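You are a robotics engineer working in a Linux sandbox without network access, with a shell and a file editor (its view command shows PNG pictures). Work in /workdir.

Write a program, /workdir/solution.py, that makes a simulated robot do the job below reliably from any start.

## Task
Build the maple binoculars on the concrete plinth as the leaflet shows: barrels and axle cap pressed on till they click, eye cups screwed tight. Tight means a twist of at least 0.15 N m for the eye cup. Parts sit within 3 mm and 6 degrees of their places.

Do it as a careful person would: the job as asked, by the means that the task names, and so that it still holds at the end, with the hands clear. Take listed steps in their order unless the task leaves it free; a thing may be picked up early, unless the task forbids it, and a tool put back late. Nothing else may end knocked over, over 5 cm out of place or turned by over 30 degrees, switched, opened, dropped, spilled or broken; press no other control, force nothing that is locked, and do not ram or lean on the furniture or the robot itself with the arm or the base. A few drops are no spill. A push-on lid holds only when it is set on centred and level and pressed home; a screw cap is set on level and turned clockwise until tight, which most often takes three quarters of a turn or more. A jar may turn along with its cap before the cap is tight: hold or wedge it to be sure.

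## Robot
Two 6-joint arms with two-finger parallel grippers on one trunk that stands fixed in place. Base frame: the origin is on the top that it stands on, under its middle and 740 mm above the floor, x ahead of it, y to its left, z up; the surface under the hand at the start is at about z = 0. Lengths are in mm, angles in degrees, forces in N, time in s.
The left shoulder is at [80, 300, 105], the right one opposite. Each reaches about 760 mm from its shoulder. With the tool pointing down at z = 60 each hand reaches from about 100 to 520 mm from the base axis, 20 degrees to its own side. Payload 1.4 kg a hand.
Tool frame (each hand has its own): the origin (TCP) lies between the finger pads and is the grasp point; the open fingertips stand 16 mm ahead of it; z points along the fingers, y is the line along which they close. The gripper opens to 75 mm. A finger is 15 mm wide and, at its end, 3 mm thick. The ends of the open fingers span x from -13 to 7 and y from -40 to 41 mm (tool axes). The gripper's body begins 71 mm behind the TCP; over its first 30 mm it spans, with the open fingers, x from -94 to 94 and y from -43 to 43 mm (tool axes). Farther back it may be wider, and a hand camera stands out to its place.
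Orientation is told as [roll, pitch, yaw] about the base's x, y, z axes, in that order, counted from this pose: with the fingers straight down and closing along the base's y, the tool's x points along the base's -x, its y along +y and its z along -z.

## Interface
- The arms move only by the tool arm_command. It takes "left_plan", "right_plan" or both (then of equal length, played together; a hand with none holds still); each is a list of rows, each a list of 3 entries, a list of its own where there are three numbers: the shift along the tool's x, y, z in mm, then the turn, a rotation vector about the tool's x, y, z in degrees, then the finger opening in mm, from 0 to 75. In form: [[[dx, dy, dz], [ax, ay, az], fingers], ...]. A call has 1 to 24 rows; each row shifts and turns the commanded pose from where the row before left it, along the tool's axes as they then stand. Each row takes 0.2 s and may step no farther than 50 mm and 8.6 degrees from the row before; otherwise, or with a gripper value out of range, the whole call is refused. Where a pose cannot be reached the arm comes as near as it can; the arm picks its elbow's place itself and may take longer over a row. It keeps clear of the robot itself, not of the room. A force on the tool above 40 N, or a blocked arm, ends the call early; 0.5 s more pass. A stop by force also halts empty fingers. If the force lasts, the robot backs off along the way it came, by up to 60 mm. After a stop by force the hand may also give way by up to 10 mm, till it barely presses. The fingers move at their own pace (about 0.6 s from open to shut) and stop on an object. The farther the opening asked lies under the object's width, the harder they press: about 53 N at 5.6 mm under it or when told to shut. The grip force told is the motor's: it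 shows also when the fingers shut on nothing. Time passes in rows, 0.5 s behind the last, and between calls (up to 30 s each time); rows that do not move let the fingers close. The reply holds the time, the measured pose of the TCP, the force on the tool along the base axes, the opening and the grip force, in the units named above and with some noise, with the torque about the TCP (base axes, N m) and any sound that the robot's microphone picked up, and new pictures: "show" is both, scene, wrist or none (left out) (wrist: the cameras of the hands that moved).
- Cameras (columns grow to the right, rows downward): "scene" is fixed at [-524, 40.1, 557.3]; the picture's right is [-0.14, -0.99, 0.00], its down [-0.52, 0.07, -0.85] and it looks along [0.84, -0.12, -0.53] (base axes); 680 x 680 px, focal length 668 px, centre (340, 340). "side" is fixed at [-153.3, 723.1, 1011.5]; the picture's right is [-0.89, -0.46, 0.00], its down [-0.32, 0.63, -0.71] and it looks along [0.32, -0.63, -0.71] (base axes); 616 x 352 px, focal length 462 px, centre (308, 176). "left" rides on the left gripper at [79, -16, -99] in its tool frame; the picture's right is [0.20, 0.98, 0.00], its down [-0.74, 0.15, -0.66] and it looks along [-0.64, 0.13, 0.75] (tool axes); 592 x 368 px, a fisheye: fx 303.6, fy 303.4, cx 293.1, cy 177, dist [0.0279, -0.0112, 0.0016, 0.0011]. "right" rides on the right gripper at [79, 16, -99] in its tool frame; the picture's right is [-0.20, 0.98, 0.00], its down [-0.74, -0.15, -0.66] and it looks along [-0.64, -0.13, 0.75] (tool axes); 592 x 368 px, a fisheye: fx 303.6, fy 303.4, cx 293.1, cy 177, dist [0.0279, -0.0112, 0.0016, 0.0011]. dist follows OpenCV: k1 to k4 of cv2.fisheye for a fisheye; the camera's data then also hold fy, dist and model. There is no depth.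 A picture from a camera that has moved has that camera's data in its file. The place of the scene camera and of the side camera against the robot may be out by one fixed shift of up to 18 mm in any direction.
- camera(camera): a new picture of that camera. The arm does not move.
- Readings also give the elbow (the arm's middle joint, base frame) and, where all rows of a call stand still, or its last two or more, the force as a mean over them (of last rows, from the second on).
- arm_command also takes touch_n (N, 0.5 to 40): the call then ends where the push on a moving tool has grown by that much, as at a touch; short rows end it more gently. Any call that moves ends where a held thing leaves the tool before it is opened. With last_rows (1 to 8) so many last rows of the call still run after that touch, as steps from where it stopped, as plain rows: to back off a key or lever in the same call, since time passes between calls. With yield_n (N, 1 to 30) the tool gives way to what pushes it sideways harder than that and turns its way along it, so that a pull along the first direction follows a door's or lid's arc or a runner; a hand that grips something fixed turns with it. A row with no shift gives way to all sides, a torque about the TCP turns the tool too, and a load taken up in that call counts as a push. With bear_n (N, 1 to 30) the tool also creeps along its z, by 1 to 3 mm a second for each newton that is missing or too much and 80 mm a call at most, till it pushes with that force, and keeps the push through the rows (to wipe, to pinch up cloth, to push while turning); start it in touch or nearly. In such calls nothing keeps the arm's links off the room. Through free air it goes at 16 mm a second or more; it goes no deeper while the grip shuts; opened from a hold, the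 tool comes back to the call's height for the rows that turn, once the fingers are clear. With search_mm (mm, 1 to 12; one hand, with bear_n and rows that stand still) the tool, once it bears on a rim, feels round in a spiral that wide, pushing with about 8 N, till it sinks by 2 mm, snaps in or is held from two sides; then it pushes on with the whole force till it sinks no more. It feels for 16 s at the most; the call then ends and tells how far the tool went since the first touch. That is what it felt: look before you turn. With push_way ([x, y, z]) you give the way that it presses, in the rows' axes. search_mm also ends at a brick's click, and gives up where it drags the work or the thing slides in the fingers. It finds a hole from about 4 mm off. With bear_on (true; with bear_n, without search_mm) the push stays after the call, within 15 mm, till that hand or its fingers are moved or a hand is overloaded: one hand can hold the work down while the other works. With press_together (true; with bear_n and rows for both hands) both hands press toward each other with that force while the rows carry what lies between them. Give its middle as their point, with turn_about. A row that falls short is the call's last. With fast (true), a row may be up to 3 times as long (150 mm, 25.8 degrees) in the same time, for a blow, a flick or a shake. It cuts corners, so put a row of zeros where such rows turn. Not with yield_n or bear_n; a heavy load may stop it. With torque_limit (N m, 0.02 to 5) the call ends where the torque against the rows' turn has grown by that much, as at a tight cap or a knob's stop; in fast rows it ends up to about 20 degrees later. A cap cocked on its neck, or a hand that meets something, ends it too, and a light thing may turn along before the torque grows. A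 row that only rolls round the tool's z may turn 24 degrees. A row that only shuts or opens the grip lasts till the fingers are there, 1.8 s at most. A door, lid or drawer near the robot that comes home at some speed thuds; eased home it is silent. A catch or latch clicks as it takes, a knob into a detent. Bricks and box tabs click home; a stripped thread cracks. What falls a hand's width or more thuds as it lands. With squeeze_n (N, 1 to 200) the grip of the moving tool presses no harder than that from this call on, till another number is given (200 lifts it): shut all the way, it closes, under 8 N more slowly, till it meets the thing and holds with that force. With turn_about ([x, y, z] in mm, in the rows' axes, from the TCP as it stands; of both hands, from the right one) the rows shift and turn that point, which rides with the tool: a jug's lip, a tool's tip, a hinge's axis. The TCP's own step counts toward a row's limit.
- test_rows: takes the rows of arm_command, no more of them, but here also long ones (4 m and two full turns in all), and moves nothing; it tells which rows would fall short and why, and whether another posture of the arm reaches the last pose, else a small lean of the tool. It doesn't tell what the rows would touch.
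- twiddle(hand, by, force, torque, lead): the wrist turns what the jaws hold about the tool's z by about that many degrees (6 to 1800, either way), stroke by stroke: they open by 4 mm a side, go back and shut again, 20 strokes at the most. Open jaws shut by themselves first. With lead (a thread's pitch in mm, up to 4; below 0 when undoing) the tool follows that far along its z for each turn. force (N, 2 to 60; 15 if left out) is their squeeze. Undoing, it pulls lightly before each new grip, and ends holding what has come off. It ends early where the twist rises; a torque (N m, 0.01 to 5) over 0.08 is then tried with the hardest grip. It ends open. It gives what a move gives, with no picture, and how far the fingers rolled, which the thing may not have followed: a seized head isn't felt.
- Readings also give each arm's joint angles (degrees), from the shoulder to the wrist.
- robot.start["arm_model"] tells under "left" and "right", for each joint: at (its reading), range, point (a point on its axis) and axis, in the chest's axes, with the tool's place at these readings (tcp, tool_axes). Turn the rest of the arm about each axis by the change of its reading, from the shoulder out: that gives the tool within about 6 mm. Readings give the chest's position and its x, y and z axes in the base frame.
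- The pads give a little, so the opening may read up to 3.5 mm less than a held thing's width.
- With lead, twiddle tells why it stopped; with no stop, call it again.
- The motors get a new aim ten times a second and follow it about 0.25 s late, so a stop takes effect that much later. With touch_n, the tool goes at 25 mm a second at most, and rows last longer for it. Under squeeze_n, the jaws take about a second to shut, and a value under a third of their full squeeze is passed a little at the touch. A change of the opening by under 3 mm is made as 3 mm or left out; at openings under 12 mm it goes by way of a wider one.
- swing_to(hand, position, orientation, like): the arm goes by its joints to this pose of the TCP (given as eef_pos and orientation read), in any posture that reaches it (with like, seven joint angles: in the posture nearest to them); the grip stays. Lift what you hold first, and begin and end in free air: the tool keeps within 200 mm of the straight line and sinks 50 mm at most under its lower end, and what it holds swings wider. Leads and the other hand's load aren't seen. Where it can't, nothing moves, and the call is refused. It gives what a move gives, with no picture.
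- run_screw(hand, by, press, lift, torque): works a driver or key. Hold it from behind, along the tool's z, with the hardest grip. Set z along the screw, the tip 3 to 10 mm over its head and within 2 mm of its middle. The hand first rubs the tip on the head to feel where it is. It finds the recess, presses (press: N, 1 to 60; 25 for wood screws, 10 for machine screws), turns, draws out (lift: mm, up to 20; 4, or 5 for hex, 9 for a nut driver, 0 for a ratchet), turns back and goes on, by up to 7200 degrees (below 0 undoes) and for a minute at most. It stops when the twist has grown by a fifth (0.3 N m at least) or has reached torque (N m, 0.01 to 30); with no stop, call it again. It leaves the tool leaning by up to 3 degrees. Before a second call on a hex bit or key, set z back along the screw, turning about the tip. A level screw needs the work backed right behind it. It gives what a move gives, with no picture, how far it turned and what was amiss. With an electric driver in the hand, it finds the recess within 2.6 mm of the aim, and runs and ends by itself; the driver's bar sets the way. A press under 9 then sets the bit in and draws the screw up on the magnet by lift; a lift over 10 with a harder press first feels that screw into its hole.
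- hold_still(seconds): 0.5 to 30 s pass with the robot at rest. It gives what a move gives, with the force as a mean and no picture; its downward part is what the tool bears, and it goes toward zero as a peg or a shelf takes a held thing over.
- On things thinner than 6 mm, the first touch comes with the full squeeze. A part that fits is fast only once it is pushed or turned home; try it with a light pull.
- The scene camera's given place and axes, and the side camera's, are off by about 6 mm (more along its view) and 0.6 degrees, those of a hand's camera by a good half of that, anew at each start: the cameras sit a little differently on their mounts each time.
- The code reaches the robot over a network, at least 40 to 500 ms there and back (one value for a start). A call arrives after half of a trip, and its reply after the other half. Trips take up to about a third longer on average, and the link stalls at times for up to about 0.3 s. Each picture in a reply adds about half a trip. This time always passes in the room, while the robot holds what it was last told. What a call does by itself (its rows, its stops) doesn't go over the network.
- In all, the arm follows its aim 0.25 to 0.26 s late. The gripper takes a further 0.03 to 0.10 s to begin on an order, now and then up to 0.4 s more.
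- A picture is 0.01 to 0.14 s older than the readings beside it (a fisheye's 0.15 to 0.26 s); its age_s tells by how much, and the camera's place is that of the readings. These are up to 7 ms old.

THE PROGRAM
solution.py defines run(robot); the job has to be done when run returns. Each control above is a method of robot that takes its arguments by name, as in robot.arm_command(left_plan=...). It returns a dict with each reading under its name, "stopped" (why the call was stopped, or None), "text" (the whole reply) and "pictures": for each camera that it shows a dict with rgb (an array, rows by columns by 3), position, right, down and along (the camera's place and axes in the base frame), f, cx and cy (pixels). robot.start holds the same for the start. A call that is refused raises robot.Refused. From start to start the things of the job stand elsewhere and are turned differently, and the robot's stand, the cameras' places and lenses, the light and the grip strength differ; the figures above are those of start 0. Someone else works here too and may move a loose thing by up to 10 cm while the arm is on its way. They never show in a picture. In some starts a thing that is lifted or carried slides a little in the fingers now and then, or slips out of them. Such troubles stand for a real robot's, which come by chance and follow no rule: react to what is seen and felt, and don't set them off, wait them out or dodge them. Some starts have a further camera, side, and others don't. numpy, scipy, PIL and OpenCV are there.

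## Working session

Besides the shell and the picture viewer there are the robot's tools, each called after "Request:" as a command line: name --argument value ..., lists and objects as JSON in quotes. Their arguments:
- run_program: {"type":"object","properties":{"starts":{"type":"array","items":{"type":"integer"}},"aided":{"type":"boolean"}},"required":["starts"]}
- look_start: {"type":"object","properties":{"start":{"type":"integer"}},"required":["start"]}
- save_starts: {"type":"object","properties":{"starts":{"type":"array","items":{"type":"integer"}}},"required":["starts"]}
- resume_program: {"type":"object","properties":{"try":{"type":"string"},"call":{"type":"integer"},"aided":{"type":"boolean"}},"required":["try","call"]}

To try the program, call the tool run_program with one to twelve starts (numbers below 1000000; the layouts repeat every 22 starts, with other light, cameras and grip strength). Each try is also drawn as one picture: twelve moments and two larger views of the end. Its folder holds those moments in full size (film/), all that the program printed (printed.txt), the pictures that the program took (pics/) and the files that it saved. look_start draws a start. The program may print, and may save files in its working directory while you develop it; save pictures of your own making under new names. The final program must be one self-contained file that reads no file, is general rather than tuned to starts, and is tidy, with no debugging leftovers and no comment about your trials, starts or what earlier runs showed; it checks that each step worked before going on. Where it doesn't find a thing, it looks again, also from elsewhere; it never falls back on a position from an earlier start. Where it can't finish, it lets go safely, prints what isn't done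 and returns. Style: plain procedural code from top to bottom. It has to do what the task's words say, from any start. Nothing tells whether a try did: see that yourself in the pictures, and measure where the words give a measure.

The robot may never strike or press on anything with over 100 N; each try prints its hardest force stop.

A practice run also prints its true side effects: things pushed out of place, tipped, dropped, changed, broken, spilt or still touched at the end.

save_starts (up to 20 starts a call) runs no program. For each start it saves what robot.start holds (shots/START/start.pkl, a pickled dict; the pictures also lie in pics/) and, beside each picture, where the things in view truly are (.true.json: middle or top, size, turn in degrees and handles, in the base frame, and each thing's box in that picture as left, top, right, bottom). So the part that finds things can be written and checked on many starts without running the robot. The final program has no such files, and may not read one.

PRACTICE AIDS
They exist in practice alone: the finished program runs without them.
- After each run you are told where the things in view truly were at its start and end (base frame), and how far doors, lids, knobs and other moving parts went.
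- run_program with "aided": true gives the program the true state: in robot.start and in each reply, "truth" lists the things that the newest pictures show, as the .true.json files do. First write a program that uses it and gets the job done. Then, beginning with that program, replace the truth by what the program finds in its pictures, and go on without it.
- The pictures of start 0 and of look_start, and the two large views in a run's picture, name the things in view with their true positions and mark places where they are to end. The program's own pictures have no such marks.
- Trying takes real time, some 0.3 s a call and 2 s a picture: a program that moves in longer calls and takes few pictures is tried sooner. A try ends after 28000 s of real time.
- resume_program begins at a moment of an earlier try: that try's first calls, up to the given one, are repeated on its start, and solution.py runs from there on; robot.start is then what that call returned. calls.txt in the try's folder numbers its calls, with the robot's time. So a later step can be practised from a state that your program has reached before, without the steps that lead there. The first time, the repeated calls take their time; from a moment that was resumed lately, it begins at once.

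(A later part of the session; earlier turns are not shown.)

Request:
run_program --starts '[44,46,48,50,51,52,53,56,57,58,63,65]' --aided true

```text
start 44: the program ran to its end; ended at 1896 s after 1172 calls; force stops 0; side effects: none; picture: runs/040_start44/film.png
truly, at the start (base frame, mm): concrete plinth middle [227.0, -72.0, 16.0], turned 133.0 degrees; axle bridge middle [331.0, -27.0, 37.0], turned 118.0 degrees; eyepiece yoke middle [378.0, -261.0, 6.0], turned 28.0 degrees; lens hood middle [64.0, -147.0, 17.0], turned 147.0 degrees; objective lens middle [195.0, 225.0, 8.0], turned -170.0 degrees; prism housing middle [111.0, 93.0, 39.0], turned 2.0 degrees; lens hood middle [280.0, -325.0, 17.0], turned -99.0 degrees; objective lens middle [231.0, -438.0, 8.0], turned 91.0 degrees; prism housing middle [718.0, -339.0, 39.0], turned -155.0 degrees; long eyepiece middle [94.0, -82.0, 13.0], turned 119.0 degrees; short eyepiece middle [495.0, -250.0, 7.0], turned 10.0 degrees; dioptre ring middle [553.0, -333.0, 6.0], turned -95.0 degrees; focus ring middle [233.0, 161.0, 7.0], turned 14.0 degrees; maple barrel middle [181.0, -192.0, 24.0], turned 156.0 degrees; eye cup middle [-13.0, 186.0, 9.0], turned -147.0 degrees; maple barrel middle [703.0, -218.0, 24.0], turned 10.0 degrees
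truly, at the end (base frame, mm): concrete plinth middle [227.0, -72.0, 16.0], turned 133.0 degrees; axle bridge middle [226.0, -72.0, 137.0], turned 134.0 degrees; eyepiece yoke middle [226.0, -72.0, 147.0], turned 135.0 degrees; lens hood middle [191.0, -35.0, 39.0], turned 160.0 degrees; objective lens middle [191.0, -34.0, 56.0], turned 83.0 degrees; prism housing middle [257.0, -106.0, 149.0], turned -50.0 degrees; lens hood middle [261.0, -110.0, 39.0], turned -109.0 degrees; objective lens middle [262.0, -110.0, 56.0], turned 102.0 degrees; prism housing middle [195.0, -39.0, 149.0], turned 129.0 degrees; long eyepiece middle [248.0, -95.0, 166.0], turned -29.0 degrees; short eyepiece middle [204.0, -50.0, 172.0], turned 144.0 degrees; dioptre ring middle [203.0, -50.0, 159.0], turned 9.0 degrees; focus ring middle [226.0, -73.0, 159.0], turned -86.0 degrees; maple barrel middle [261.0, -110.0, 86.0], turned -52.0 degrees; eye cup middle [204.0, -50.0, 188.0], turned -34.0 degrees; maple barrel middle [191.0, -35.0, 86.0], turned -63.0 degrees
386 Trying again: the right arm was stopped on its way.
388 Trying again: the bridge has slipped out.
652 Trying again: the axle cap has slipped out.
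1172 The binoculars are built.
calls 1172 looks 270 real 3315 cpu 74 ['#386 stopped in row 6 (right hand): the held thing left the tool; the ']

start 46: the program ran to its end; ended at 2544 s after 1228 calls; force stops 0; side effects: none; picture: runs/040_start46/film.png
truly, at the start (base frame, mm): concrete plinth middle [259.0, -258.0, 16.0], turned 140.0 degrees; axle bridge middle [440.0, -168.0, 37.0], turned 137.0 degrees; eyepiece yoke middle [413.0, -326.0, 6.0], turned -99.0 degrees; lens hood middle [123.0, -128.0, 17.0], turned -124.0 degrees; objective lens middle [163.0, -11.0, 8.0], turned 131.0 degrees; prism housing middle [314.0, 43.0, 39.0], turned 45.0 degrees; lens hood middle [605.0, -496.0, 17.0], turned 62.0 degrees; objective lens middle [699.0, -513.0, 8.0], turned -18.0 degrees; prism housing middle [611.0, -335.0, 39.0], turned 131.0 degrees; long eyepiece middle [347.0, -13.0, 13.0], turned 164.0 degrees; short eyepiece middle [757.0, -323.0, 7.0], turned 80.0 degrees; dioptre ring middle [546.0, -307.0, 6.0], turned -1.0 degrees; focus ring middle [205.0, 78.0, 7.0], turned 15.0 degrees; maple barrel middle [295.0, -123.0, 24.0], turned 132.0 degrees; eye cup middle [279.0, 200.0, 9.0], turned -178.0 degrees; maple barrel middle [232.0, -409.0, 24.0], turned -20.0 degrees
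truly, at the end (base frame, mm): concrete plinth middle [259.0, -258.0, 16.0], turned 140.0 degrees; axle bridge middle [261.0, -258.0, 139.0], turned 139.0 degrees; eyepiece yoke middle [413.0, -326.0, 6.0], turned -99.0 degrees; lens hood middle [219.0, -226.0, 39.0], turned -143.0 degrees; objective lens middle [297.0, -292.0, 56.0], turned 71.0 degrees; prism housing middle [298.0, -149.0, 22.0], turned -57.0 degrees; lens hood middle [298.0, -292.0, 39.0], turned 40.0 degrees; objective lens middle [219.0, -226.0, 56.0], turned 21.0 degrees; prism housing middle [295.0, -288.0, 150.0], turned -40.0 degrees; long eyepiece middle [347.0, -13.0, 13.0], turned 164.0 degrees; short eyepiece middle [684.0, -321.0, 7.0], turned 78.0 degrees; dioptre ring middle [546.0, -307.0, 6.0], turned -1.0 degrees; focus ring middle [205.0, 78.0, 7.0], turned 15.0 degrees; maple barrel middle [220.0, -225.0, 87.0], turned -175.0 degrees; eye cup middle [279.0, 200.0, 9.0], turned -178.0 degrees; maple barrel middle [299.0, -292.0, 86.0], turned -105.0 degrees
129 Trying again: the prism housing is not where it was.
485 Trying again: the right arm was stopped on its way.
487 Trying again: the prism housing has slipped out.
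560 Trying again: the prism housing is not to be found.
635 Trying again: the prism housing is not to be found.
708 Trying again: the prism housing is not to be found.
780 Trying again: the prism housing is not to be found.
856 Trying again: the prism housing is not to be found.
930 Trying again: the prism housing is not to be found.
1006 Trying again: the prism housing is not to be found.
1080 Trying again: the prism housing is not to be found.
1154 Trying again: the prism housing is not to be found.
1225 Trying again: the prism housing is not to be found.
1225 Stopping: too many tries have failed.
1228 Not done: prism housing, yoke, focus ring, dioptre ring, axle cap, long eyepiece, short eyepiece, eye cup, eye cup.
calls 1228 looks 384 real 2932 cpu 194 ['#485 stopped in row 12 (right hand): the held thing left the tool; the']

start 48: the program ran to its end; ended at 1996 s after 1087 calls; force stops 0; side effects: none; picture: runs/040_start48/film.png
truly, at the start (base frame, mm): concrete plinth middle [376.0, -221.0, 16.0], turned -45.0 degrees; axle bridge middle [398.0, -21.0, 37.0], turned -60.0 degrees; eyepiece yoke middle [759.0, -472.0, 6.0], turned 163.0 degrees; lens hood middle [534.0, -232.0, 17.0], turned -112.0 degrees; objective lens middle [151.0, -212.0, 8.0], turned -78.0 degrees; prism housing middle [208.0, 0.0, 39.0], turned 61.0 degrees; lens hood middle [588.0, -340.0, 17.0], turned 40.0 degrees; objective lens middle [760.0, -277.0, 8.0], turned -135.0 degrees; prism housing middle [262.0, -299.0, 39.0], turned -179.0 degrees; long eyepiece middle [315.0, -54.0, 13.0], turned -163.0 degrees; short eyepiece middle [585.0, -424.0, 7.0], turned -142.0 degrees; dioptre ring middle [450.0, -348.0, 6.0], turned 169.0 degrees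; focus ring middle [254.0, -87.0, 7.0], turned 3.0 degrees; maple barrel middle [126.0, 96.0, 24.0], turned 139.0 degrees; eye cup middle [110.0, -7.0, 9.0], turned -71.0 degrees; maple barrel middle [313.0, -371.0, 24.0], turned 53.0 degrees
truly, at the end (base frame, mm): concrete plinth middle [376.0, -221.0, 16.0], turned -46.0 degrees; axle bridge middle [376.0, -221.0, 137.0], turned 135.0 degrees; eyepiece yoke middle [376.0, -221.0, 148.0], turned 136.0 degrees; lens hood middle [339.0, -184.0, 39.0], turned -121.0 degrees; objective lens middle [339.0, -184.0, 56.0], turned 35.0 degrees; prism housing middle [344.0, -189.0, 149.0], turned 131.0 degrees; lens hood middle [412.0, -258.0, 39.0], turned 58.0 degrees; objective lens middle [412.0, -259.0, 56.0], turned -78.0 degrees; prism housing middle [408.0, -254.0, 149.0], turned -50.0 degrees; long eyepiece middle [354.0, -199.0, 166.0], turned 111.0 degrees; short eyepiece middle [399.0, -244.0, 172.0], turned -126.0 degrees; dioptre ring middle [399.0, -244.0, 159.0], turned 125.0 degrees; focus ring middle [376.0, -221.0, 160.0], turned -128.0 degrees; maple barrel middle [412.0, -258.0, 86.0], turned -18.0 degrees; eye cup middle [353.0, -199.0, 188.0], turned -66.0 degrees; maple barrel middle [339.0, -184.0, 86.0], turned -128.0 degrees
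438 Trying again: the prism housing has slipped out.
1087 The binoculars are built.
calls 1087 looks 268 real 3401 cpu 74 []

start 50: the program ran to its end; ended at 1910 s after 1050 calls; force stops 0; side effects: none; picture: runs/040_start50/film.png
truly, at the start (base frame, mm): concrete plinth middle [372.0, -174.0, 16.0], turned -44.0 degrees; axle bridge middle [471.0, -102.0, 37.0], turned 117.0 degrees; eyepiece yoke middle [589.0, -241.0, 6.0], turned 37.0 degrees; lens hood middle [245.0, -81.0, 17.0], turned -60.0 degrees; objective lens middle [276.0, 92.0, 8.0], turned -25.0 degrees; prism housing middle [84.0, 91.0, 39.0], turned -100.0 degrees; lens hood middle [243.0, -328.0, 17.0], turned -111.0 degrees; objective lens middle [652.0, -428.0, 8.0], turned 111.0 degrees; prism housing middle [742.0, -455.0, 39.0], turned -62.0 degrees; long eyepiece middle [318.0, 45.0, 13.0], turned 167.0 degrees; short eyepiece middle [503.0, -474.0, 7.0], turned -33.0 degrees; dioptre ring middle [277.0, -399.0, 6.0], turned 88.0 degrees; focus ring middle [274.0, -10.0, 7.0], turned 25.0 degrees; maple barrel middle [127.0, -23.0, 24.0], turned -160.0 degrees; eye cup middle [86.0, -110.0, 9.0], turned 103.0 degrees; maple barrel middle [165.0, -257.0, 24.0], turned 149.0 degrees
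truly, at the end (base frame, mm): concrete plinth middle [372.0, -174.0, 16.0], turned -44.0 degrees; axle bridge middle [372.0, -173.0, 137.0], turned 138.0 degrees; eyepiece yoke middle [373.0, -173.0, 147.0], turned -41.0 degrees; lens hood middle [334.0, -137.0, 39.0], turned -145.0 degrees; prism housing middle [339.0, -142.0, 149.0], turned 134.0 degrees; lens hood middle [410.0, -208.0, 39.0], turned -157.0 degrees; objective lens middle [410.0, -208.0, 56.0], turned 166.0 degrees; prism housing middle [405.0, -204.0, 149.0], turned -47.0 degrees; long eyepiece middle [349.0, -152.0, 166.0], turned 89.0 degrees; short eyepiece middle [396.0, -194.0, 172.0], turned 2.0 degrees; dioptre ring middle [396.0, -194.0, 159.0], turned 24.0 degrees; focus ring middle [372.0, -173.0, 159.0], turned -14.0 degrees; maple barrel middle [410.0, -208.0, 86.0], turned -72.0 degrees; eye cup middle [396.0, -194.0, 188.0], turned 116.0 degrees; maple barrel middle [334.0, -137.0, 86.0], turned -68.0 degrees; eye cup middle [348.0, -152.0, 188.0], turned -55.0 degrees
348 Trying again: the bridge has slipped out.
1050 The binoculars are built.
calls 1050 looks 260 real 3361 cpu 70 []

start 51: the program ran to its end; ended at 2233 s after 1186 calls; force stops 0; side effects: none; picture: runs/040_start51/film.png
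truly, at the start (base frame, mm): concrete plinth middle [386.0, 168.0, 16.0], turned -8.0 degrees; axle bridge middle [456.0, 317.0, 37.0], turned -75.0 degrees; eyepiece yoke middle [344.0, -215.0, 6.0], turned -41.0 degrees; lens hood middle [295.0, 302.0, 17.0], turned -5.0 degrees; objective lens middle [190.0, 169.0, 8.0], turned 170.0 degrees; prism housing middle [298.0, 396.0, 39.0], turned -138.0 degrees; lens hood middle [114.0, -23.0, 17.0], turned -105.0 degrees; objective lens middle [119.0, 88.0, 8.0], turned -139.0 degrees; prism housing middle [442.0, -42.0, 39.0], turned 51.0 degrees; long eyepiece middle [602.0, 504.0, 13.0], turned -57.0 degrees; short eyepiece middle [438.0, -258.0, 7.0], turned 5.0 degrees; dioptre ring middle [455.0, 73.0, 6.0], turned 4.0 degrees; focus ring middle [491.0, 492.0, 7.0], turned 109.0 degrees; maple barrel middle [386.0, 557.0, 24.0], turned -131.0 degrees; eye cup middle [408.0, 449.0, 9.0], turned 151.0 degrees; maple barrel middle [306.0, -79.0, 24.0], turned -162.0 degrees
truly, at the end (base frame, mm): concrete plinth middle [386.0, 168.0, 16.0], turned -9.0 degrees; axle bridge middle [386.0, 168.0, 137.0], turned -8.0 degrees; eyepiece yoke middle [386.0, 169.0, 147.0], turned 173.0 degrees; lens hood middle [335.0, 176.0, 39.0], turned -94.0 degrees; objective lens middle [437.0, 160.0, 56.0], turned -120.0 degrees; prism housing middle [341.0, 175.0, 149.0], turned 169.0 degrees; lens hood middle [437.0, 161.0, 39.0], turned -76.0 degrees; objective lens middle [335.0, 176.0, 56.0], turned -128.0 degrees; prism housing middle [431.0, 162.0, 149.0], turned -12.0 degrees; long eyepiece middle [354.0, 172.0, 166.0], turned -1.0 degrees; short eyepiece middle [417.0, 164.0, 172.0], turned 118.0 degrees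; dioptre ring middle [417.0, 165.0, 159.0], turned -25.0 degrees; focus ring middle [386.0, 168.0, 159.0], turned 20.0 degrees; maple barrel middle [437.0, 161.0, 86.0], turned 58.0 degrees; eye cup middle [418.0, 164.0, 188.0], turned -146.0 degrees; maple barrel middle [335.0, 176.0, 86.0], turned 64.0 degrees
122 Trying again: the lens hood is not where it was.
481 Trying again: the focus ring has slipped out.
795 Trying again: the long eyepiece sticks on its way down.
1186 The binoculars are built.
calls 1186 looks 301 real 3948 cpu 78 ['#299 stopped in row 4 (left hand): the arm was blocked; the commanded ']

start 52: the program ran to its end; ended at 2085 s after 1041 calls; force stops 0; side effects: none; picture: runs/040_start52/film.png
truly, at the start (base frame, mm): concrete plinth middle [338.0, -200.0, 16.0], turned -107.0 degrees; axle bridge middle [478.0, -258.0, 37.0], turned -89.0 degrees; eyepiece yoke middle [508.0, -525.0, 6.0], turned 140.0 degrees; lens hood middle [453.0, 84.0, 17.0], turned -95.0 degrees; objective lens middle [264.0, -18.0, 8.0], turned 65.0 degrees; prism housing middle [579.0, 75.0, 39.0], turned 61.0 degrees; lens hood middle [320.0, -406.0, 17.0], turned 44.0 degrees; objective lens middle [113.0, -579.0, 8.0], turned 149.0 degrees; prism housing middle [408.0, -555.0, 39.0], turned 154.0 degrees; long eyepiece middle [379.0, 198.0, 13.0], turned 105.0 degrees; short eyepiece middle [314.0, -497.0, 7.0], turned -103.0 degrees; dioptre ring middle [201.0, -264.0, 6.0], turned 131.0 degrees; focus ring middle [456.0, 243.0, 7.0], turned -129.0 degrees; maple barrel middle [416.0, -36.0, 24.0], turned -88.0 degrees; eye cup middle [220.0, -125.0, 9.0], turned 61.0 degrees; maple barrel middle [193.0, -453.0, 24.0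], turned 145.0 degrees
truly, at the end (base frame, mm): concrete plinth middle [338.0, -200.0, 16.0], turned -107.0 degrees; axle bridge middle [339.0, -200.0, 137.0], turned -107.0 degrees; eyepiece yoke middle [340.0, -201.0, 147.0], turned -106.0 degrees; lens hood middle [355.0, -151.0, 39.0], turned -122.0 degrees; objective lens middle [355.0, -151.0, 56.0], turned 38.0 degrees; prism housing middle [326.0, -244.0, 149.0], turned -111.0 degrees; lens hood middle [324.0, -250.0, 39.0], turned 95.0 degrees; objective lens middle [323.0, -250.0, 56.0], turned -160.0 degrees; prism housing middle [353.0, -157.0, 149.0], turned 69.0 degrees; long eyepiece middle [348.0, -170.0, 166.0], turned 99.0 degrees; short eyepiece middle [331.0, -231.0, 172.0], turned -95.0 degrees; dioptre ring middle [331.0, -231.0, 159.0], turned -95.0 degrees; focus ring middle [340.0, -201.0, 159.0], turned -129.0 degrees; maple barrel middle [355.0, -151.0, 86.0], turned -100.0 degrees; eye cup middle [331.0, -231.0, 188.0], turned -155.0 degrees; maple barrel middle [324.0, -250.0, 86.0], turned 85.0 degrees
523 Trying again: the focus ring has slipped out.
1041 The binoculars are built.
calls 1041 looks 247 real 3653 cpu 75 []

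start 53: the program ran to its end; ended at 2060 s after 1153 calls; force stops 0; side effects: none; picture: runs/040_start53/film.png
truly, at the start (base frame, mm): concrete plinth middle [298.0, -125.0, 16.0], turned -88.0 degrees; axle bridge middle [416.0, -18.0, 37.0], turned 83.0 degrees; eyepiece yoke middle [416.0, -178.0, 6.0], turned -88.0 degrees; lens hood middle [131.0, -14.0, 17.0], turned 30.0 degrees; objective lens middle [283.0, 53.0, 8.0], turned -167.0 degrees; prism housing middle [436.0, 231.0, 39.0], turned 166.0 degrees; lens hood middle [138.0, -139.0, 17.0], turned -56.0 degrees; objective lens middle [186.0, -282.0, 8.0], turned -150.0 degrees; prism housing middle [267.0, -284.0, 39.0], turned 95.0 degrees; long eyepiece middle [217.0, 204.0, 13.0], turned 43.0 degrees; short eyepiece middle [460.0, -460.0, 7.0], turned 70.0 degrees; dioptre ring middle [498.0, -352.0, 6.0], turned -89.0 degrees; focus ring middle [459.0, 114.0, 7.0], turned -157.0 degrees; maple barrel middle [342.0, 319.0, 24.0], turned -69.0 degrees; eye cup middle [252.0, 120.0, 9.0], turned -127.0 degrees; maple barrel middle [380.0, -340.0, 24.0], turned -153.0 degrees
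truly, at the end (base frame, mm): concrete plinth middle [299.0, -125.0, 16.0], turned -88.0 degrees; axle bridge middle [299.0, -125.0, 137.0], turned 93.0 degrees; eyepiece yoke middle [299.0, -125.0, 148.0], turned -86.0 degrees; lens hood middle [300.0, -177.0, 39.0], turned 0.0 degrees; prism housing middle [297.0, -80.0, 149.0], turned 89.0 degrees; lens hood middle [297.0, -73.0, 39.0], turned -68.0 degrees; objective lens middle [301.0, -177.0, 56.0], turned -99.0 degrees; prism housing middle [300.0, -171.0, 149.0], turned -92.0 degrees; long eyepiece middle [297.0, -93.0, 166.0], turned 56.0 degrees; short eyepiece middle [301.0, -157.0, 172.0], turned 171.0 degrees; dioptre ring middle [301.0, -157.0, 159.0], turned 19.0 degrees; focus ring middle [299.0, -125.0, 160.0], turned -124.0 degrees; maple barrel middle [300.0, -177.0, 86.0], turned 103.0 degrees; eye cup middle [301.0, -157.0, 188.0], turned -41.0 degrees; maple barrel middle [297.0, -73.0, 86.0], turned -80.0 degrees; eye cup middle [297.0, -94.0, 188.0], turned 111.0 degrees
463 Trying again: the prism housing has slipped out.
1153 The binoculars are built.
calls 1153 looks 290 real 3734 cpu 75 []

start 56: the program ran to its end; ended at 2001 s after 1229 calls; force stops 0; side effects: none; picture: runs/040_start56/film.png
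truly, at the start (base frame, mm): concrete plinth middle [365.0, -215.0, 16.0], turned -45.0 degrees; axle bridge middle [277.0, 183.0, 37.0], turned -3.0 degrees; eyepiece yoke middle [507.0, -106.0, 6.0], turned -54.0 degrees; lens hood middle [336.0, -358.0, 17.0], turned -69.0 degrees; objective lens middle [86.0, -48.0, 8.0], turned -149.0 degrees; prism housing middle [231.0, 27.0, 39.0], turned -98.0 degrees; lens hood middle [717.0, -470.0, 17.0], turned 3.0 degrees; objective lens middle [585.0, -214.0, 8.0], turned -21.0 degrees; prism housing middle [531.0, -372.0, 39.0], turned 134.0 degrees; long eyepiece middle [170.0, 130.0, 13.0], turned 63.0 degrees; short eyepiece middle [405.0, -438.0, 7.0], turned -157.0 degrees; dioptre ring middle [286.0, -264.0, 6.0], turned 49.0 degrees; focus ring middle [427.0, -107.0, 7.0], turned -24.0 degrees; maple barrel middle [279.0, -71.0, 24.0], turned -87.0 degrees; eye cup middle [158.0, -176.0, 9.0], turned -15.0 degrees; maple barrel middle [377.0, -3.0, 24.0], turned 77.0 degrees
truly, at the end (base frame, mm): concrete plinth middle [365.0, -214.0, 16.0], turned -45.0 degrees; axle bridge middle [365.0, -214.0, 137.0], turned 135.0 degrees; eyepiece yoke middle [366.0, -214.0, 147.0], turned -44.0 degrees; lens hood middle [329.0, -177.0, 39.0], turned -19.0 degrees; objective lens middle [402.0, -250.0, 56.0], turned 85.0 degrees; prism housing middle [333.0, -181.0, 149.0], turned 132.0 degrees; lens hood middle [402.0, -250.0, 39.0], turned 58.0 degrees; objective lens middle [329.0, -176.0, 56.0], turned -28.0 degrees; prism housing middle [397.0, -246.0, 149.0], turned -49.0 degrees; long eyepiece middle [343.0, -191.0, 166.0], turned -26.0 degrees; short eyepiece middle [388.0, -236.0, 172.0], turned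 159.0 degrees; dioptre ring middle [388.0, -235.0, 159.0], turned -44.0 degrees; focus ring middle [365.0, -214.0, 159.0], turned -47.0 degrees; maple barrel middle [329.0, -177.0, 86.0], turned -100.0 degrees; eye cup middle [342.0, -191.0, 188.0], turned 34.0 degrees; maple barrel middle [402.0, -250.0, 86.0], turned -44.0 degrees
309 Trying again: the right arm was stopped on its way.
311 Trying again: the barrel has slipped out.
729 Trying again: the short eyepiece has slipped out.
1229 The binoculars are built.
calls 1229 looks 291 real 3550 cpu 80 ['#309 stopped in row 5 (right hand): the held thing left the tool; the ']

start 57: the program ran to its end; ended at 1777 s after 897 calls; force stops 0; side effects: none; picture: runs/040_start57/film.png
truly, at the start (base frame, mm): concrete plinth middle [319.0, -222.0, 16.0], turned 85.0 degrees; axle bridge middle [252.0, -25.0, 37.0], turned 55.0 degrees; eyepiece yoke middle [473.0, -159.0, 6.0], turned 121.0 degrees; lens hood middle [111.0, -41.0, 17.0], turned -137.0 degrees; objective lens middle [369.0, -24.0, 8.0], turned 58.0 degrees; prism housing middle [168.0, 86.0, 39.0], turned -157.0 degrees; lens hood middle [375.0, -382.0, 17.0], turned -112.0 degrees; objective lens middle [562.0, -295.0, 8.0], turned -54.0 degrees; prism housing middle [661.0, -258.0, 39.0], turned 160.0 degrees; long eyepiece middle [495.0, -91.0, 13.0], turned 160.0 degrees; short eyepiece middle [584.0, -180.0, 7.0], turned 13.0 degrees; dioptre ring middle [475.0, -405.0, 6.0], turned 139.0 degrees; focus ring middle [312.0, 96.0, 7.0], turned -22.0 degrees; maple barrel middle [226.0, 168.0, 24.0], turned 168.0 degrees; eye cup middle [79.0, 131.0, 9.0], turned 179.0 degrees; maple barrel middle [458.0, -337.0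, 38.0], turned -48.0 degrees
truly, at the end (base frame, mm): concrete plinth middle [319.0, -222.0, 16.0], turned 85.0 degrees; axle bridge middle [319.0, -222.0, 137.0], turned 85.0 degrees; eyepiece yoke middle [319.0, -222.0, 148.0], turned -94.0 degrees; lens hood middle [324.0, -170.0, 39.0], turned 65.0 degrees; objective lens middle [313.0, -274.0, 56.0], turned 21.0 degrees; prism housing middle [314.0, -268.0, 149.0], turned -99.0 degrees; lens hood middle [313.0, -274.0, 39.0], turned -109.0 degrees; objective lens middle [324.0, -170.0, 56.0], turned -32.0 degrees; prism housing middle [323.0, -177.0, 149.0], turned 80.0 degrees; long eyepiece middle [316.0, -254.0, 166.0], turned -178.0 degrees; short eyepiece middle [321.0, -191.0, 172.0], turned 41.0 degrees; dioptre ring middle [321.0, -191.0, 159.0], turned -65.0 degrees; focus ring middle [319.0, -222.0, 160.0], turned -15.0 degrees; maple barrel middle [313.0, -274.0, 86.0], turned -92.0 degrees; eye cup middle [316.0, -254.0, 188.0], turned -125.0 degrees; maple barrel middle [324.0, -171.0, 86.0], turned -46.0 degrees
450 Trying again: the dioptre ring has slipped out.
897 The binoculars are built.
calls 897 looks 223 real 3193 cpu 65 []

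start 58: the program ran to its end; ended at 1966 s after 1027 calls; force stops 0; side effects: none; picture: runs/040_start58/film.png
truly, at the start (base frame, mm): concrete plinth middle [375.0, -205.0, 16.0], turned -40.0 degrees; axle bridge middle [286.0, -43.0, 37.0], turned 34.0 degrees; eyepiece yoke middle [479.0, -287.0, 6.0], turned 43.0 degrees; lens hood middle [195.0, -345.0, 17.0], turned -146.0 degrees; objective lens middle [395.0, 177.0, 8.0], turned 159.0 degrees; prism housing middle [483.0, -118.0, 39.0], turned -22.0 degrees; lens hood middle [361.0, -388.0, 17.0], turned -141.0 degrees; objective lens middle [219.0, -247.0, 8.0], turned 78.0 degrees; prism housing middle [605.0, -565.0, 39.0], turned 60.0 degrees; long eyepiece middle [182.0, -5.0, 13.0], turned -6.0 degrees; short eyepiece middle [672.0, -374.0, 7.0], turned -108.0 degrees; dioptre ring middle [473.0, -444.0, 6.0], turned -81.0 degrees; focus ring middle [120.0, 96.0, 7.0], turned -12.0 degrees; maple barrel middle [125.0, -61.0, 24.0], turned 107.0 degrees; eye cup middle [228.0, 98.0, 9.0], turned -178.0 degrees; maple barrel middle [559.0, -323.0, 38.0], turned -21.0 degrees
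truly, at the end (base frame, mm): concrete plinth middle [375.0, -205.0, 16.0], turned -40.0 degrees; axle bridge middle [376.0, -205.0, 137.0], turned -39.0 degrees; eyepiece yoke middle [376.0, -204.0, 148.0], turned -37.0 degrees; lens hood middle [416.0, -237.0, 39.0], turned 35.0 degrees; objective lens middle [415.0, -238.0, 56.0], turned 160.0 degrees; prism housing middle [411.0, -234.0, 149.0], turned -43.0 degrees; lens hood middle [335.0, -172.0, 39.0], turned -102.0 degrees; objective lens middle [336.0, -171.0, 56.0], turned 179.0 degrees; prism housing middle [340.0, -176.0, 149.0], turned 137.0 degrees; long eyepiece middle [351.0, -185.0, 166.0], turned -143.0 degrees; short eyepiece middle [401.0, -224.0, 172.0], turned -106.0 degrees; dioptre ring middle [401.0, -224.0, 159.0], turned -78.0 degrees; focus ring middle [376.0, -204.0, 160.0], turned -139.0 degrees; maple barrel middle [335.0, -171.0, 86.0], turned -23.0 degrees; eye cup middle [401.0, -224.0, 188.0], turned -117.0 degrees; maple barrel middle [416.0, -238.0, 86.0], turned 0.0 degrees
341 Trying again: the bridge has slipped out.
1027 The binoculars are built.
calls 1027 looks 251 real 3411 cpu 68 []

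start 63: the program ran to its end; ended at 2478 s after 1802 calls; force stops 1, the hardest at 40 N; side effects: bn cup1 is still touched; picture: runs/040_start63/film.png
truly, at the start (base frame, mm): concrete plinth middle [413.0, -288.0, 16.0], turned -45.0 degrees; axle bridge middle [256.0, 47.0, 37.0], turned -173.0 degrees; eyepiece yoke middle [578.0, -297.0, 6.0], turned -64.0 degrees; lens hood middle [322.0, -66.0, 17.0], turned -126.0 degrees; objective lens middle [66.0, 70.0, 8.0], turned -16.0 degrees; prism housing middle [239.0, 209.0, 39.0], turned 37.0 degrees; lens hood middle [304.0, -380.0, 17.0], turned 179.0 degrees; objective lens middle [584.0, -590.0, 8.0], turned 82.0 degrees; prism housing middle [689.0, -413.0, 39.0], turned -132.0 degrees; long eyepiece middle [189.0, 119.0, 13.0], turned -7.0 degrees; short eyepiece middle [576.0, -207.0, 7.0], turned -58.0 degrees; dioptre ring middle [710.0, -308.0, 6.0], turned -58.0 degrees; focus ring middle [192.0, -105.0, 7.0], turned 172.0 degrees; maple barrel middle [195.0, -227.0, 24.0], turned -119.0 degrees; eye cup middle [312.0, -170.0, 9.0], turned -44.0 degrees; maple barrel middle [455.0, -155.0, 24.0], turned -109.0 degrees
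truly, at the end (base frame, mm): concrete plinth middle [413.0, -288.0, 16.0], turned -46.0 degrees; axle bridge middle [414.0, -287.0, 137.0], turned 135.0 degrees; eyepiece yoke middle [414.0, -287.0, 148.0], turned 135.0 degrees; lens hood middle [450.0, -324.0, 39.0], turned 106.0 degrees; objective lens middle [378.0, -249.0, 56.0], turned 76.0 degrees; prism housing middle [446.0, -320.0, 149.0], turned -46.0 degrees; lens hood middle [378.0, -249.0, 39.0], turned -86.0 degrees; objective lens middle [450.0, -324.0, 56.0], turned 135.0 degrees; prism housing middle [382.0, -254.0, 149.0], turned 131.0 degrees; long eyepiece middle [391.0, -264.0, 166.0], turned -133.0 degrees; short eyepiece middle [436.0, -310.0, 172.0], turned -24.0 degrees; dioptre ring middle [437.0, -309.0, 159.0], turned -84.0 degrees; focus ring middle [414.0, -287.0, 160.0], turned 7.0 degrees; maple barrel middle [450.0, -324.0, 86.0], turned -84.0 degrees; eye cup middle [391.0, -264.0, 188.0], turned -174.0 degrees; maple barrel middle [378.0, -249.0, 86.0], turned 129.0 degrees
59 Trying again: the barrel is not where it was.
103 Trying again: the lens hood has slipped out.
514 Trying again: the bridge does not go on.
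698 Trying again: the bridge does not go on.
872 Trying again: the yoke is not where it was.
1462 Trying again: the axle cap does not go on.
1552 Trying again: the short eyepiece is not where it was.
1802 dev calls
calls 1802 looks 475 real 4232 cpu 109 ['#905 stopped in row 3 (right hand): the force on the tool passed its l']

start 65: the program ran to its end; ended at 2267 s after 1192 calls; force stops 0; side effects: none; picture: runs/040_start65/film.png
truly, at the start (base frame, mm): concrete plinth middle [374.0, -213.0, 16.0], turned -44.0 degrees; axle bridge middle [316.0, -27.0, 37.0], turned 138.0 degrees; eyepiece yoke middle [486.0, -405.0, 6.0], turned 164.0 degrees; lens hood middle [294.0, -344.0, 17.0], turned -141.0 degrees; objective lens middle [197.0, -195.0, 8.0], turned -167.0 degrees; prism housing middle [183.0, -45.0, 39.0], turned 87.0 degrees; lens hood middle [447.0, -551.0, 17.0], turned -113.0 degrees; objective lens middle [668.0, -331.0, 8.0], turned 164.0 degrees; prism housing middle [531.0, -192.0, 39.0], turned 146.0 degrees; long eyepiece middle [420.0, -51.0, 13.0], turned -151.0 degrees; short eyepiece middle [324.0, -277.0, 7.0], turned -176.0 degrees; dioptre ring middle [386.0, -458.0, 6.0], turned -162.0 degrees; focus ring middle [271.0, 233.0, 7.0], turned -79.0 degrees; maple barrel middle [128.0, 119.0, 24.0], turned -177.0 degrees; eye cup middle [228.0, 79.0, 9.0], turned -24.0 degrees; maple barrel middle [595.0, -274.0, 24.0], turned -73.0 degrees
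truly, at the end (base frame, mm): concrete plinth middle [374.0, -213.0, 16.0], turned -44.0 degrees; axle bridge middle [375.0, -212.0, 137.0], turned -43.0 degrees; eyepiece yoke middle [375.0, -212.0, 148.0], turned 139.0 degrees; lens hood middle [413.0, -247.0, 39.0], turned 175.0 degrees; objective lens middle [196.0, -198.0, 8.0], turned -167.0 degrees; prism housing middle [408.0, -243.0, 149.0], turned -47.0 degrees; lens hood middle [337.0, -176.0, 39.0], turned -58.0 degrees; objective lens middle [412.0, -248.0, 56.0], turned 140.0 degrees; prism housing middle [342.0, -180.0, 150.0], turned 134.0 degrees; long eyepiece middle [351.0, -191.0, 166.0], turned 157.0 degrees; short eyepiece middle [400.0, -233.0, 172.0], turned 143.0 degrees; dioptre ring middle [400.0, -233.0, 159.0], turned -126.0 degrees; focus ring middle [376.0, -212.0, 160.0], turned 38.0 degrees; maple barrel middle [413.0, -247.0, 86.0], turned -63.0 degrees; eye cup middle [352.0, -190.0, 188.0], turned 129.0 degrees; maple barrel middle [337.0, -176.0, 86.0], turned -149.0 degrees
290 Trying again: the lens hood does not go on.
376 Trying again: the lens has slipped out.
1192 The binoculars are built.
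calls 1192 looks 294 real 3935 cpu 74 []
```

```bash
cd /workdir; grep -v "stops so far" runs/040_start65/log.txt | awk -F'[][]' '$2>=335 && $2<=440 || /!!/' | grep -v "settle" | cut -c1-200 | head -70
```

```text
    8 long eyepiece [410.61 -50.91   0.07] slant 0.0 yaw 0 
[335]   look r 18  hou9:97 hoo2:86
[341]   look r 18  hou9:95 hoo2:86
[342]  pick -> width 54.4 in hand off plan [-0.19 -0.23  0.63 -0.31  0.19  0.07]
[342]  put_on lens hood
[345]   look r 18 HELD 85% step [-0.1  -0.09  0.21 -0.1  -0.14  0.02] pli0:98 hoo2:86
[348]   look r 18 HELD 84% step [-0.03 -0.07  0.15 -0.16 -0.04  0.03] hoo3:92 pli0:96 hoo2:85
[350]   level_out -> al/ac [-0.95 -0.37] over-top 4.4 over-seat 14.4 tilt [ 0.24 -0.03] yaw 0.0 F [0.6, 0.3, 0.0] w 54.1
[350]   engage lens hood
[351]     look r 18 HELD 78% step [ 0.12 -0.03  0.01 -0.12  0.13  0.02] hoo3:97 pli0:91 hoo2:79
[354]     look r 18 HELD 81% step [ 0.07 -0.02  0.04 -0.15  0.04  0.03] hoo3:100 pli0:96 hoo2:82
[357]     look r 18 HELD 80% step [ 0.09 -0.04  0.04 -0.12  0.06  0.02] hoo3:100 pli0:95 hoo2:81
[357]    line_up -> PECK want [-0.07  0.03] got [0.21 0.22] yaw 0.00 0.00
[358]    dip -> al/ac [-0.04 -0.09] over-top -3.2 over-seat 6.8 tilt [1.02 0.27] yaw 0.0 F [-0.3, -0.7, -0.1] w 54.1 
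[359]    slide_home -> al/ac [-0.07 -0.5 ] over-top -10.0 over-seat -0.0 tilt [0.1  0.04] yaw 0.0 F [3.1, 0.8, 1.6] w 54.1 True
[359]   engage -> al/ac [-0.07 -0.5 ] over-top -10.0 over-seat -0.0 tilt [0.1  0.04] yaw 0.0 F [3.1, 0.8, 1.6] w 54.1
[363]    look r 18  pli0:99 hoo2:80
[363]   find_on_guides -> 0.80 [-0.28 -0.48 -0.11  0.  ]
[363] carry_out -> PLACED lens hood [-0.28 -0.48 -0.11  0.  ] slant 0.5
[363] carry_out === 2 lens cpu 38 real 923
[363]  pick right lens15 at [ 188. -198.] slant 0 w 41 cost 5.7 tilt 17 q [ 42. -22. 144.  58.  16.  87.] -> [ 327. -181.   51.] slant 0 q [ 25.  -1. 116.  49.   3.  13.]
[365]   look r 18  hoo3:78 pli0:95 hoo2:76
[367]   look r 18  len15:99 hoo3:81 pli0:94
[372]   look r 18  len15:100 hoo3:82 pli0:93
[373]  pick -> width 39.4 in hand off plan [-1.19 -0.26 -0.31 -0.51 -0.45  0.5 ]
[373]  DROP lens from [ 188.13 -200.56   90.  ]
   !! #374  heard: thud
[375]  put_on lens
[376] PRINT Trying again: the lens has slipped out.
[379]  look r 18  hoo3:86 pli0:91 hoo2:75 len15:61
[379] find_on_guides -> 0.67 [-1.71 -1.92 -0.25  0.  ]
[379] search []
[379] carry_out === 2 lens cpu 39 real 959
[379] carry_out -> PLACED lens [-1.71 -1.92 -0.25  0.  ] slant 0.6
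[379] carry_out === 3 lens cpu 39 real 959
[379]  pick right lens13 at [ 660. -339.] slant 0 w 41 cost 8.9 tilt 35 q [-4. 57. 49. 40. -3. -3.] -> [ 403. -253.   51.] slant 0 q [ 14.  -1. 121.  33.  20.  33.]
[382]   look r 18  
[383]   anchor moved [ 0.11  0.    0.99 -0.06 -0.   -0.02] strain [-0.03 -0.7  -0.12  0.17 -0.02 -0.07] -> [-0.05 -0.8   0.04 -0.46  0.01  0.11]
[385]   look r 18  len13:100
[391]   look r 18  len13:100
[392]  pick -> width 39.4 in hand off plan [ 1.04 -0.52  0.64  0.05  0.6  -0.23]
[392]  put_on lens
[393]   anchor moved [-0.13 -0.8   1.19 -1.23 -0.    0.01] strain [ 0.01 -1.88 -1.19 -0.99 -0.03  0.08] -> [ 0.09  0.15 -1.01  0.81 -0.02  0.01]
[396]   look r 18 HELD 100% step [-0.04 -0.07 -0.02 -0.08  0.17  0.06] len13:100 pli0:99 hoo2:82
[399]   look r 18 HELD 98% step [ 0.14 -0.01 -0.32  0.08  0.34 -0.06] len13:99 pli0:100 hoo2:81
[400]   level_out -> al/ac [-0.03  0.12] over-top 5.7 over-seat 13.0 tilt [-0.05 -0.01] yaw 0.0 F [0.7, 0.6, 0.2] w 39.4
[400]   engage lens
[401]     look r 18 HELD 98% step [ 0.32  0.04 -0.56 -0.08  0.44  0.06] len13:99 pli0:100 hoo2:85
[404]     look r 18 HELD 100% step [ 0.3   0.03 -0.53 -0.    0.35 -0.  ] len13:100 pli0:100 hoo2:87
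[407]     look r 18 HELD 100% step [ 0.3  -0.02 -0.52 -0.02  0.42  0.01] eye7:100 len13:100 pli0:100 hoo2:86
[409]     look r 18 HELD 100% step [ 0.27 -0.01 -0.49 -0.08  0.39  0.05] eye7:100 len13:100 pli0:98 hoo2:83
[413]     look r 18 HELD 100% step [ 0.28 -0.01 -0.51 -0.07  0.41  0.05] eye7:100 len13:100 pli0:100 hoo2:83
[413]    line_up -> PECK want [0.04 0.04] got [ 0.06 -0.15] yaw 0.00 0.00
[414]    dip -> al/ac [ 0.63 -0.52] over-top -3.5 over-seat 3.8 tilt [0.71 0.53] yaw 0.0 F [-2.0, -0.8, -1.4] w 39.4 
[415]    slide_home -> al/ac [ 1.25 -0.65] over-top -6.5 over-seat 0.8 tilt [-0.07  0.18] yaw 0.0 F [1.8, 0.7, -0.7] w 39.4 True
[415]   engage -> al/ac [ 1.25 -0.65] over-top -6.5 over-seat 0.8 tilt [-0.07  0.18] yaw 0.0 F [1.8, 0.7, -0.7] w 39.4
[418]    look r 18  len13:100 pli0:100 hoo2:84
[418]   find_on_guides -> 1.00 [-0.49  0.34  0.51  0.  ]
[418] carry_out -> PLACED lens [-0.49  0.34  0.51  0.  ] slant 0.3
[418] carry_out === 4 barrel cpu 40 real 1042
[418]  pick right barrel11 at [ 267. -503.] slant 0 w 16 cost 2.5 tilt 17 q [-45.  -1. 118.  48.   0.   0.] -> [ 328. -181.   48.] slant 0 q [ 24.  -2. 107.  59.   0.   3.]
[421]   look r 18  
[424]   look r 18  bar11:92
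[429]   look r 18  bar11:96
[430]  pick -> width 14.6 in hand off plan [-1.58 -0.54 -0.1   0.11 -1.31 -0.04]
[430]  put_on barrel
[434]   look r 18 HELD 95% step [ 0.09  0.12 -0.22  0.   -0.1  -0.  ] len13:100 hoo3:86 bar11:95 pli0:89 hoo2:70 len15:90
[436]   look r 18 HELD 95% step [ 0.12  0.19 -0.29 -0.06 -0.19  0.02] len13:100 hoo3:56 bar11:96 pli0:90 hoo2:67
[439]   level_out -> al/ac [-0.56  0.06] over-top 4.2 over-seat 11.5 tilt [-0.01  0.06] yaw 0.0 F [0.5, 1.5, -1.7] w 14.6
[439]   engage barrel
```

```bash
cd /workdir; grep -v "stops so far" runs/040_start46/log.txt | awk -F'[][]' '$2>=440 && $2<=492 || /!!/' | grep -v "settle" | cut -c1-200 | head -50
```

```text
   !! #344  heard: snap
   !! #379  heard: snap
[440]     look r 18 HELD 95% step [ 0.23  0.17 -0.2  -0.2   0.14  0.13] pli0:96 bri9:95 hou10:96
[443]     look r 18 HELD 96% step [ 0.23  0.17 -0.21 -0.22  0.15  0.09] pli0:100 bri9:98 hou10:97
[445]     look r 18 HELD 97% step [ 0.24  0.18 -0.15 -0.22  0.12 -0.07] pli0:100 bri9:96 hou10:98
[445]    line_up -> PECK want [-0.13  0.02] got [-0.12 -0.03] yaw 0.00 0.32
[446]    dip -> al/ac [-0.36  0.71] over-top -4.6 over-seat 6.8 tilt [1.77 1.9 ] yaw 0.4 F [-1.2, 0.3, -1.0] w 46.8 
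[447]    slide_home -> al/ac [-0.31  0.09] over-top -12.1 over-seat -0.6 tilt [0.3  0.08] yaw 0.1 F [-0.1, -0.4, -0.2] w 46.8 True
[447]   engage -> al/ac [-0.31  0.09] over-top -12.1 over-seat -0.6 tilt [0.3  0.08] yaw 0.1 F [-0.1, -0.4, -0.2] w 46.8
[451]    look r 18  pli0:100 bri9:95 hou10:88
[451]   find_on_guides -> 0.88 [ 0.38  0.16 -0.95  0.21]
[451] carry_out -> PLACED prism housing [ 0.38  0.16 -0.95  0.21] slant 1.3
[451] carry_out === 8 prism housing cpu 51 real 1114
[451]  best_move -> cost 11.0 onward 7.1
[451]  pick right prism housing1 at [327.  49.] slant 0 w 48 cost 11.0 tilt 17 q [52. 34. 83. 47.  1.  7.] -> [ 364. -120.    0.] slant 0 q [ 32.  21. 102.  55.  16.  81.]
[454]   look r 18  
[457]   look r 18  hou1:95 rin4:95 eye7:94
[462]   look r 18  hou1:96 rin4:94 eye7:91
[463]  pick -> width 46.8 in hand off plan [ 0.8  -1.43  0.96 -0.18  0.39  0.93]
[466]  look r 18 HELD 89% step [ 0.2   0.04 -0.11  0.02  0.03 -0.22] pli0:96 hou1:89 bri9:90 hoo13:53 bar8:93 hou10:94 hoo3:58 bar11:92
[468]  look r 18 HELD 92% step [ 0.25  0.05 -0.1  -0.    0.12  0.09] pli0:99 hou1:92 bri9:82 hoo13:56 bar8:94 hoo3:79 bar11:100
[473]  look r 18  pli0:97 bri9:92 hoo13:52 bar8:96 hoo3:67 bar11:94
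[473] carry_out -> 
[473] carry_out === 8 prism housing cpu 53 real 1166
[473]  pick right prism housing1 at [ 363. -121.] slant 0 w 48 cost 7.1 tilt 17 q [  29.   23.  100.   62.  -18. -102.] -> [ 232. -224.  112.] slant 0 q [ 25. -20. 117.  77.  15.  65.]
[476]   look r 18  pli0:99 bri9:85 hoo13:62 bar8:93
[479]   look r 18  pli0:99 hou1:89 hoo13:72 bar8:98
[484]   look r 18  pli0:99 hou1:90 hoo13:62 bar8:94
   !! #485 stopped in row 12 (right hand): the held thing left the tool; the commanded pose is now the measured one stopped in row 12 (right hand): the held thing left the tool; the commanded pose is 
[485] PRINT Trying again: the right arm was stopped on its way.
[487] PRINT Trying again: the prism housing has slipped out.
[488] search ['prism housing']
[490]  look r 17  
[492]  look r 17  pli0:99 bar11:94
```

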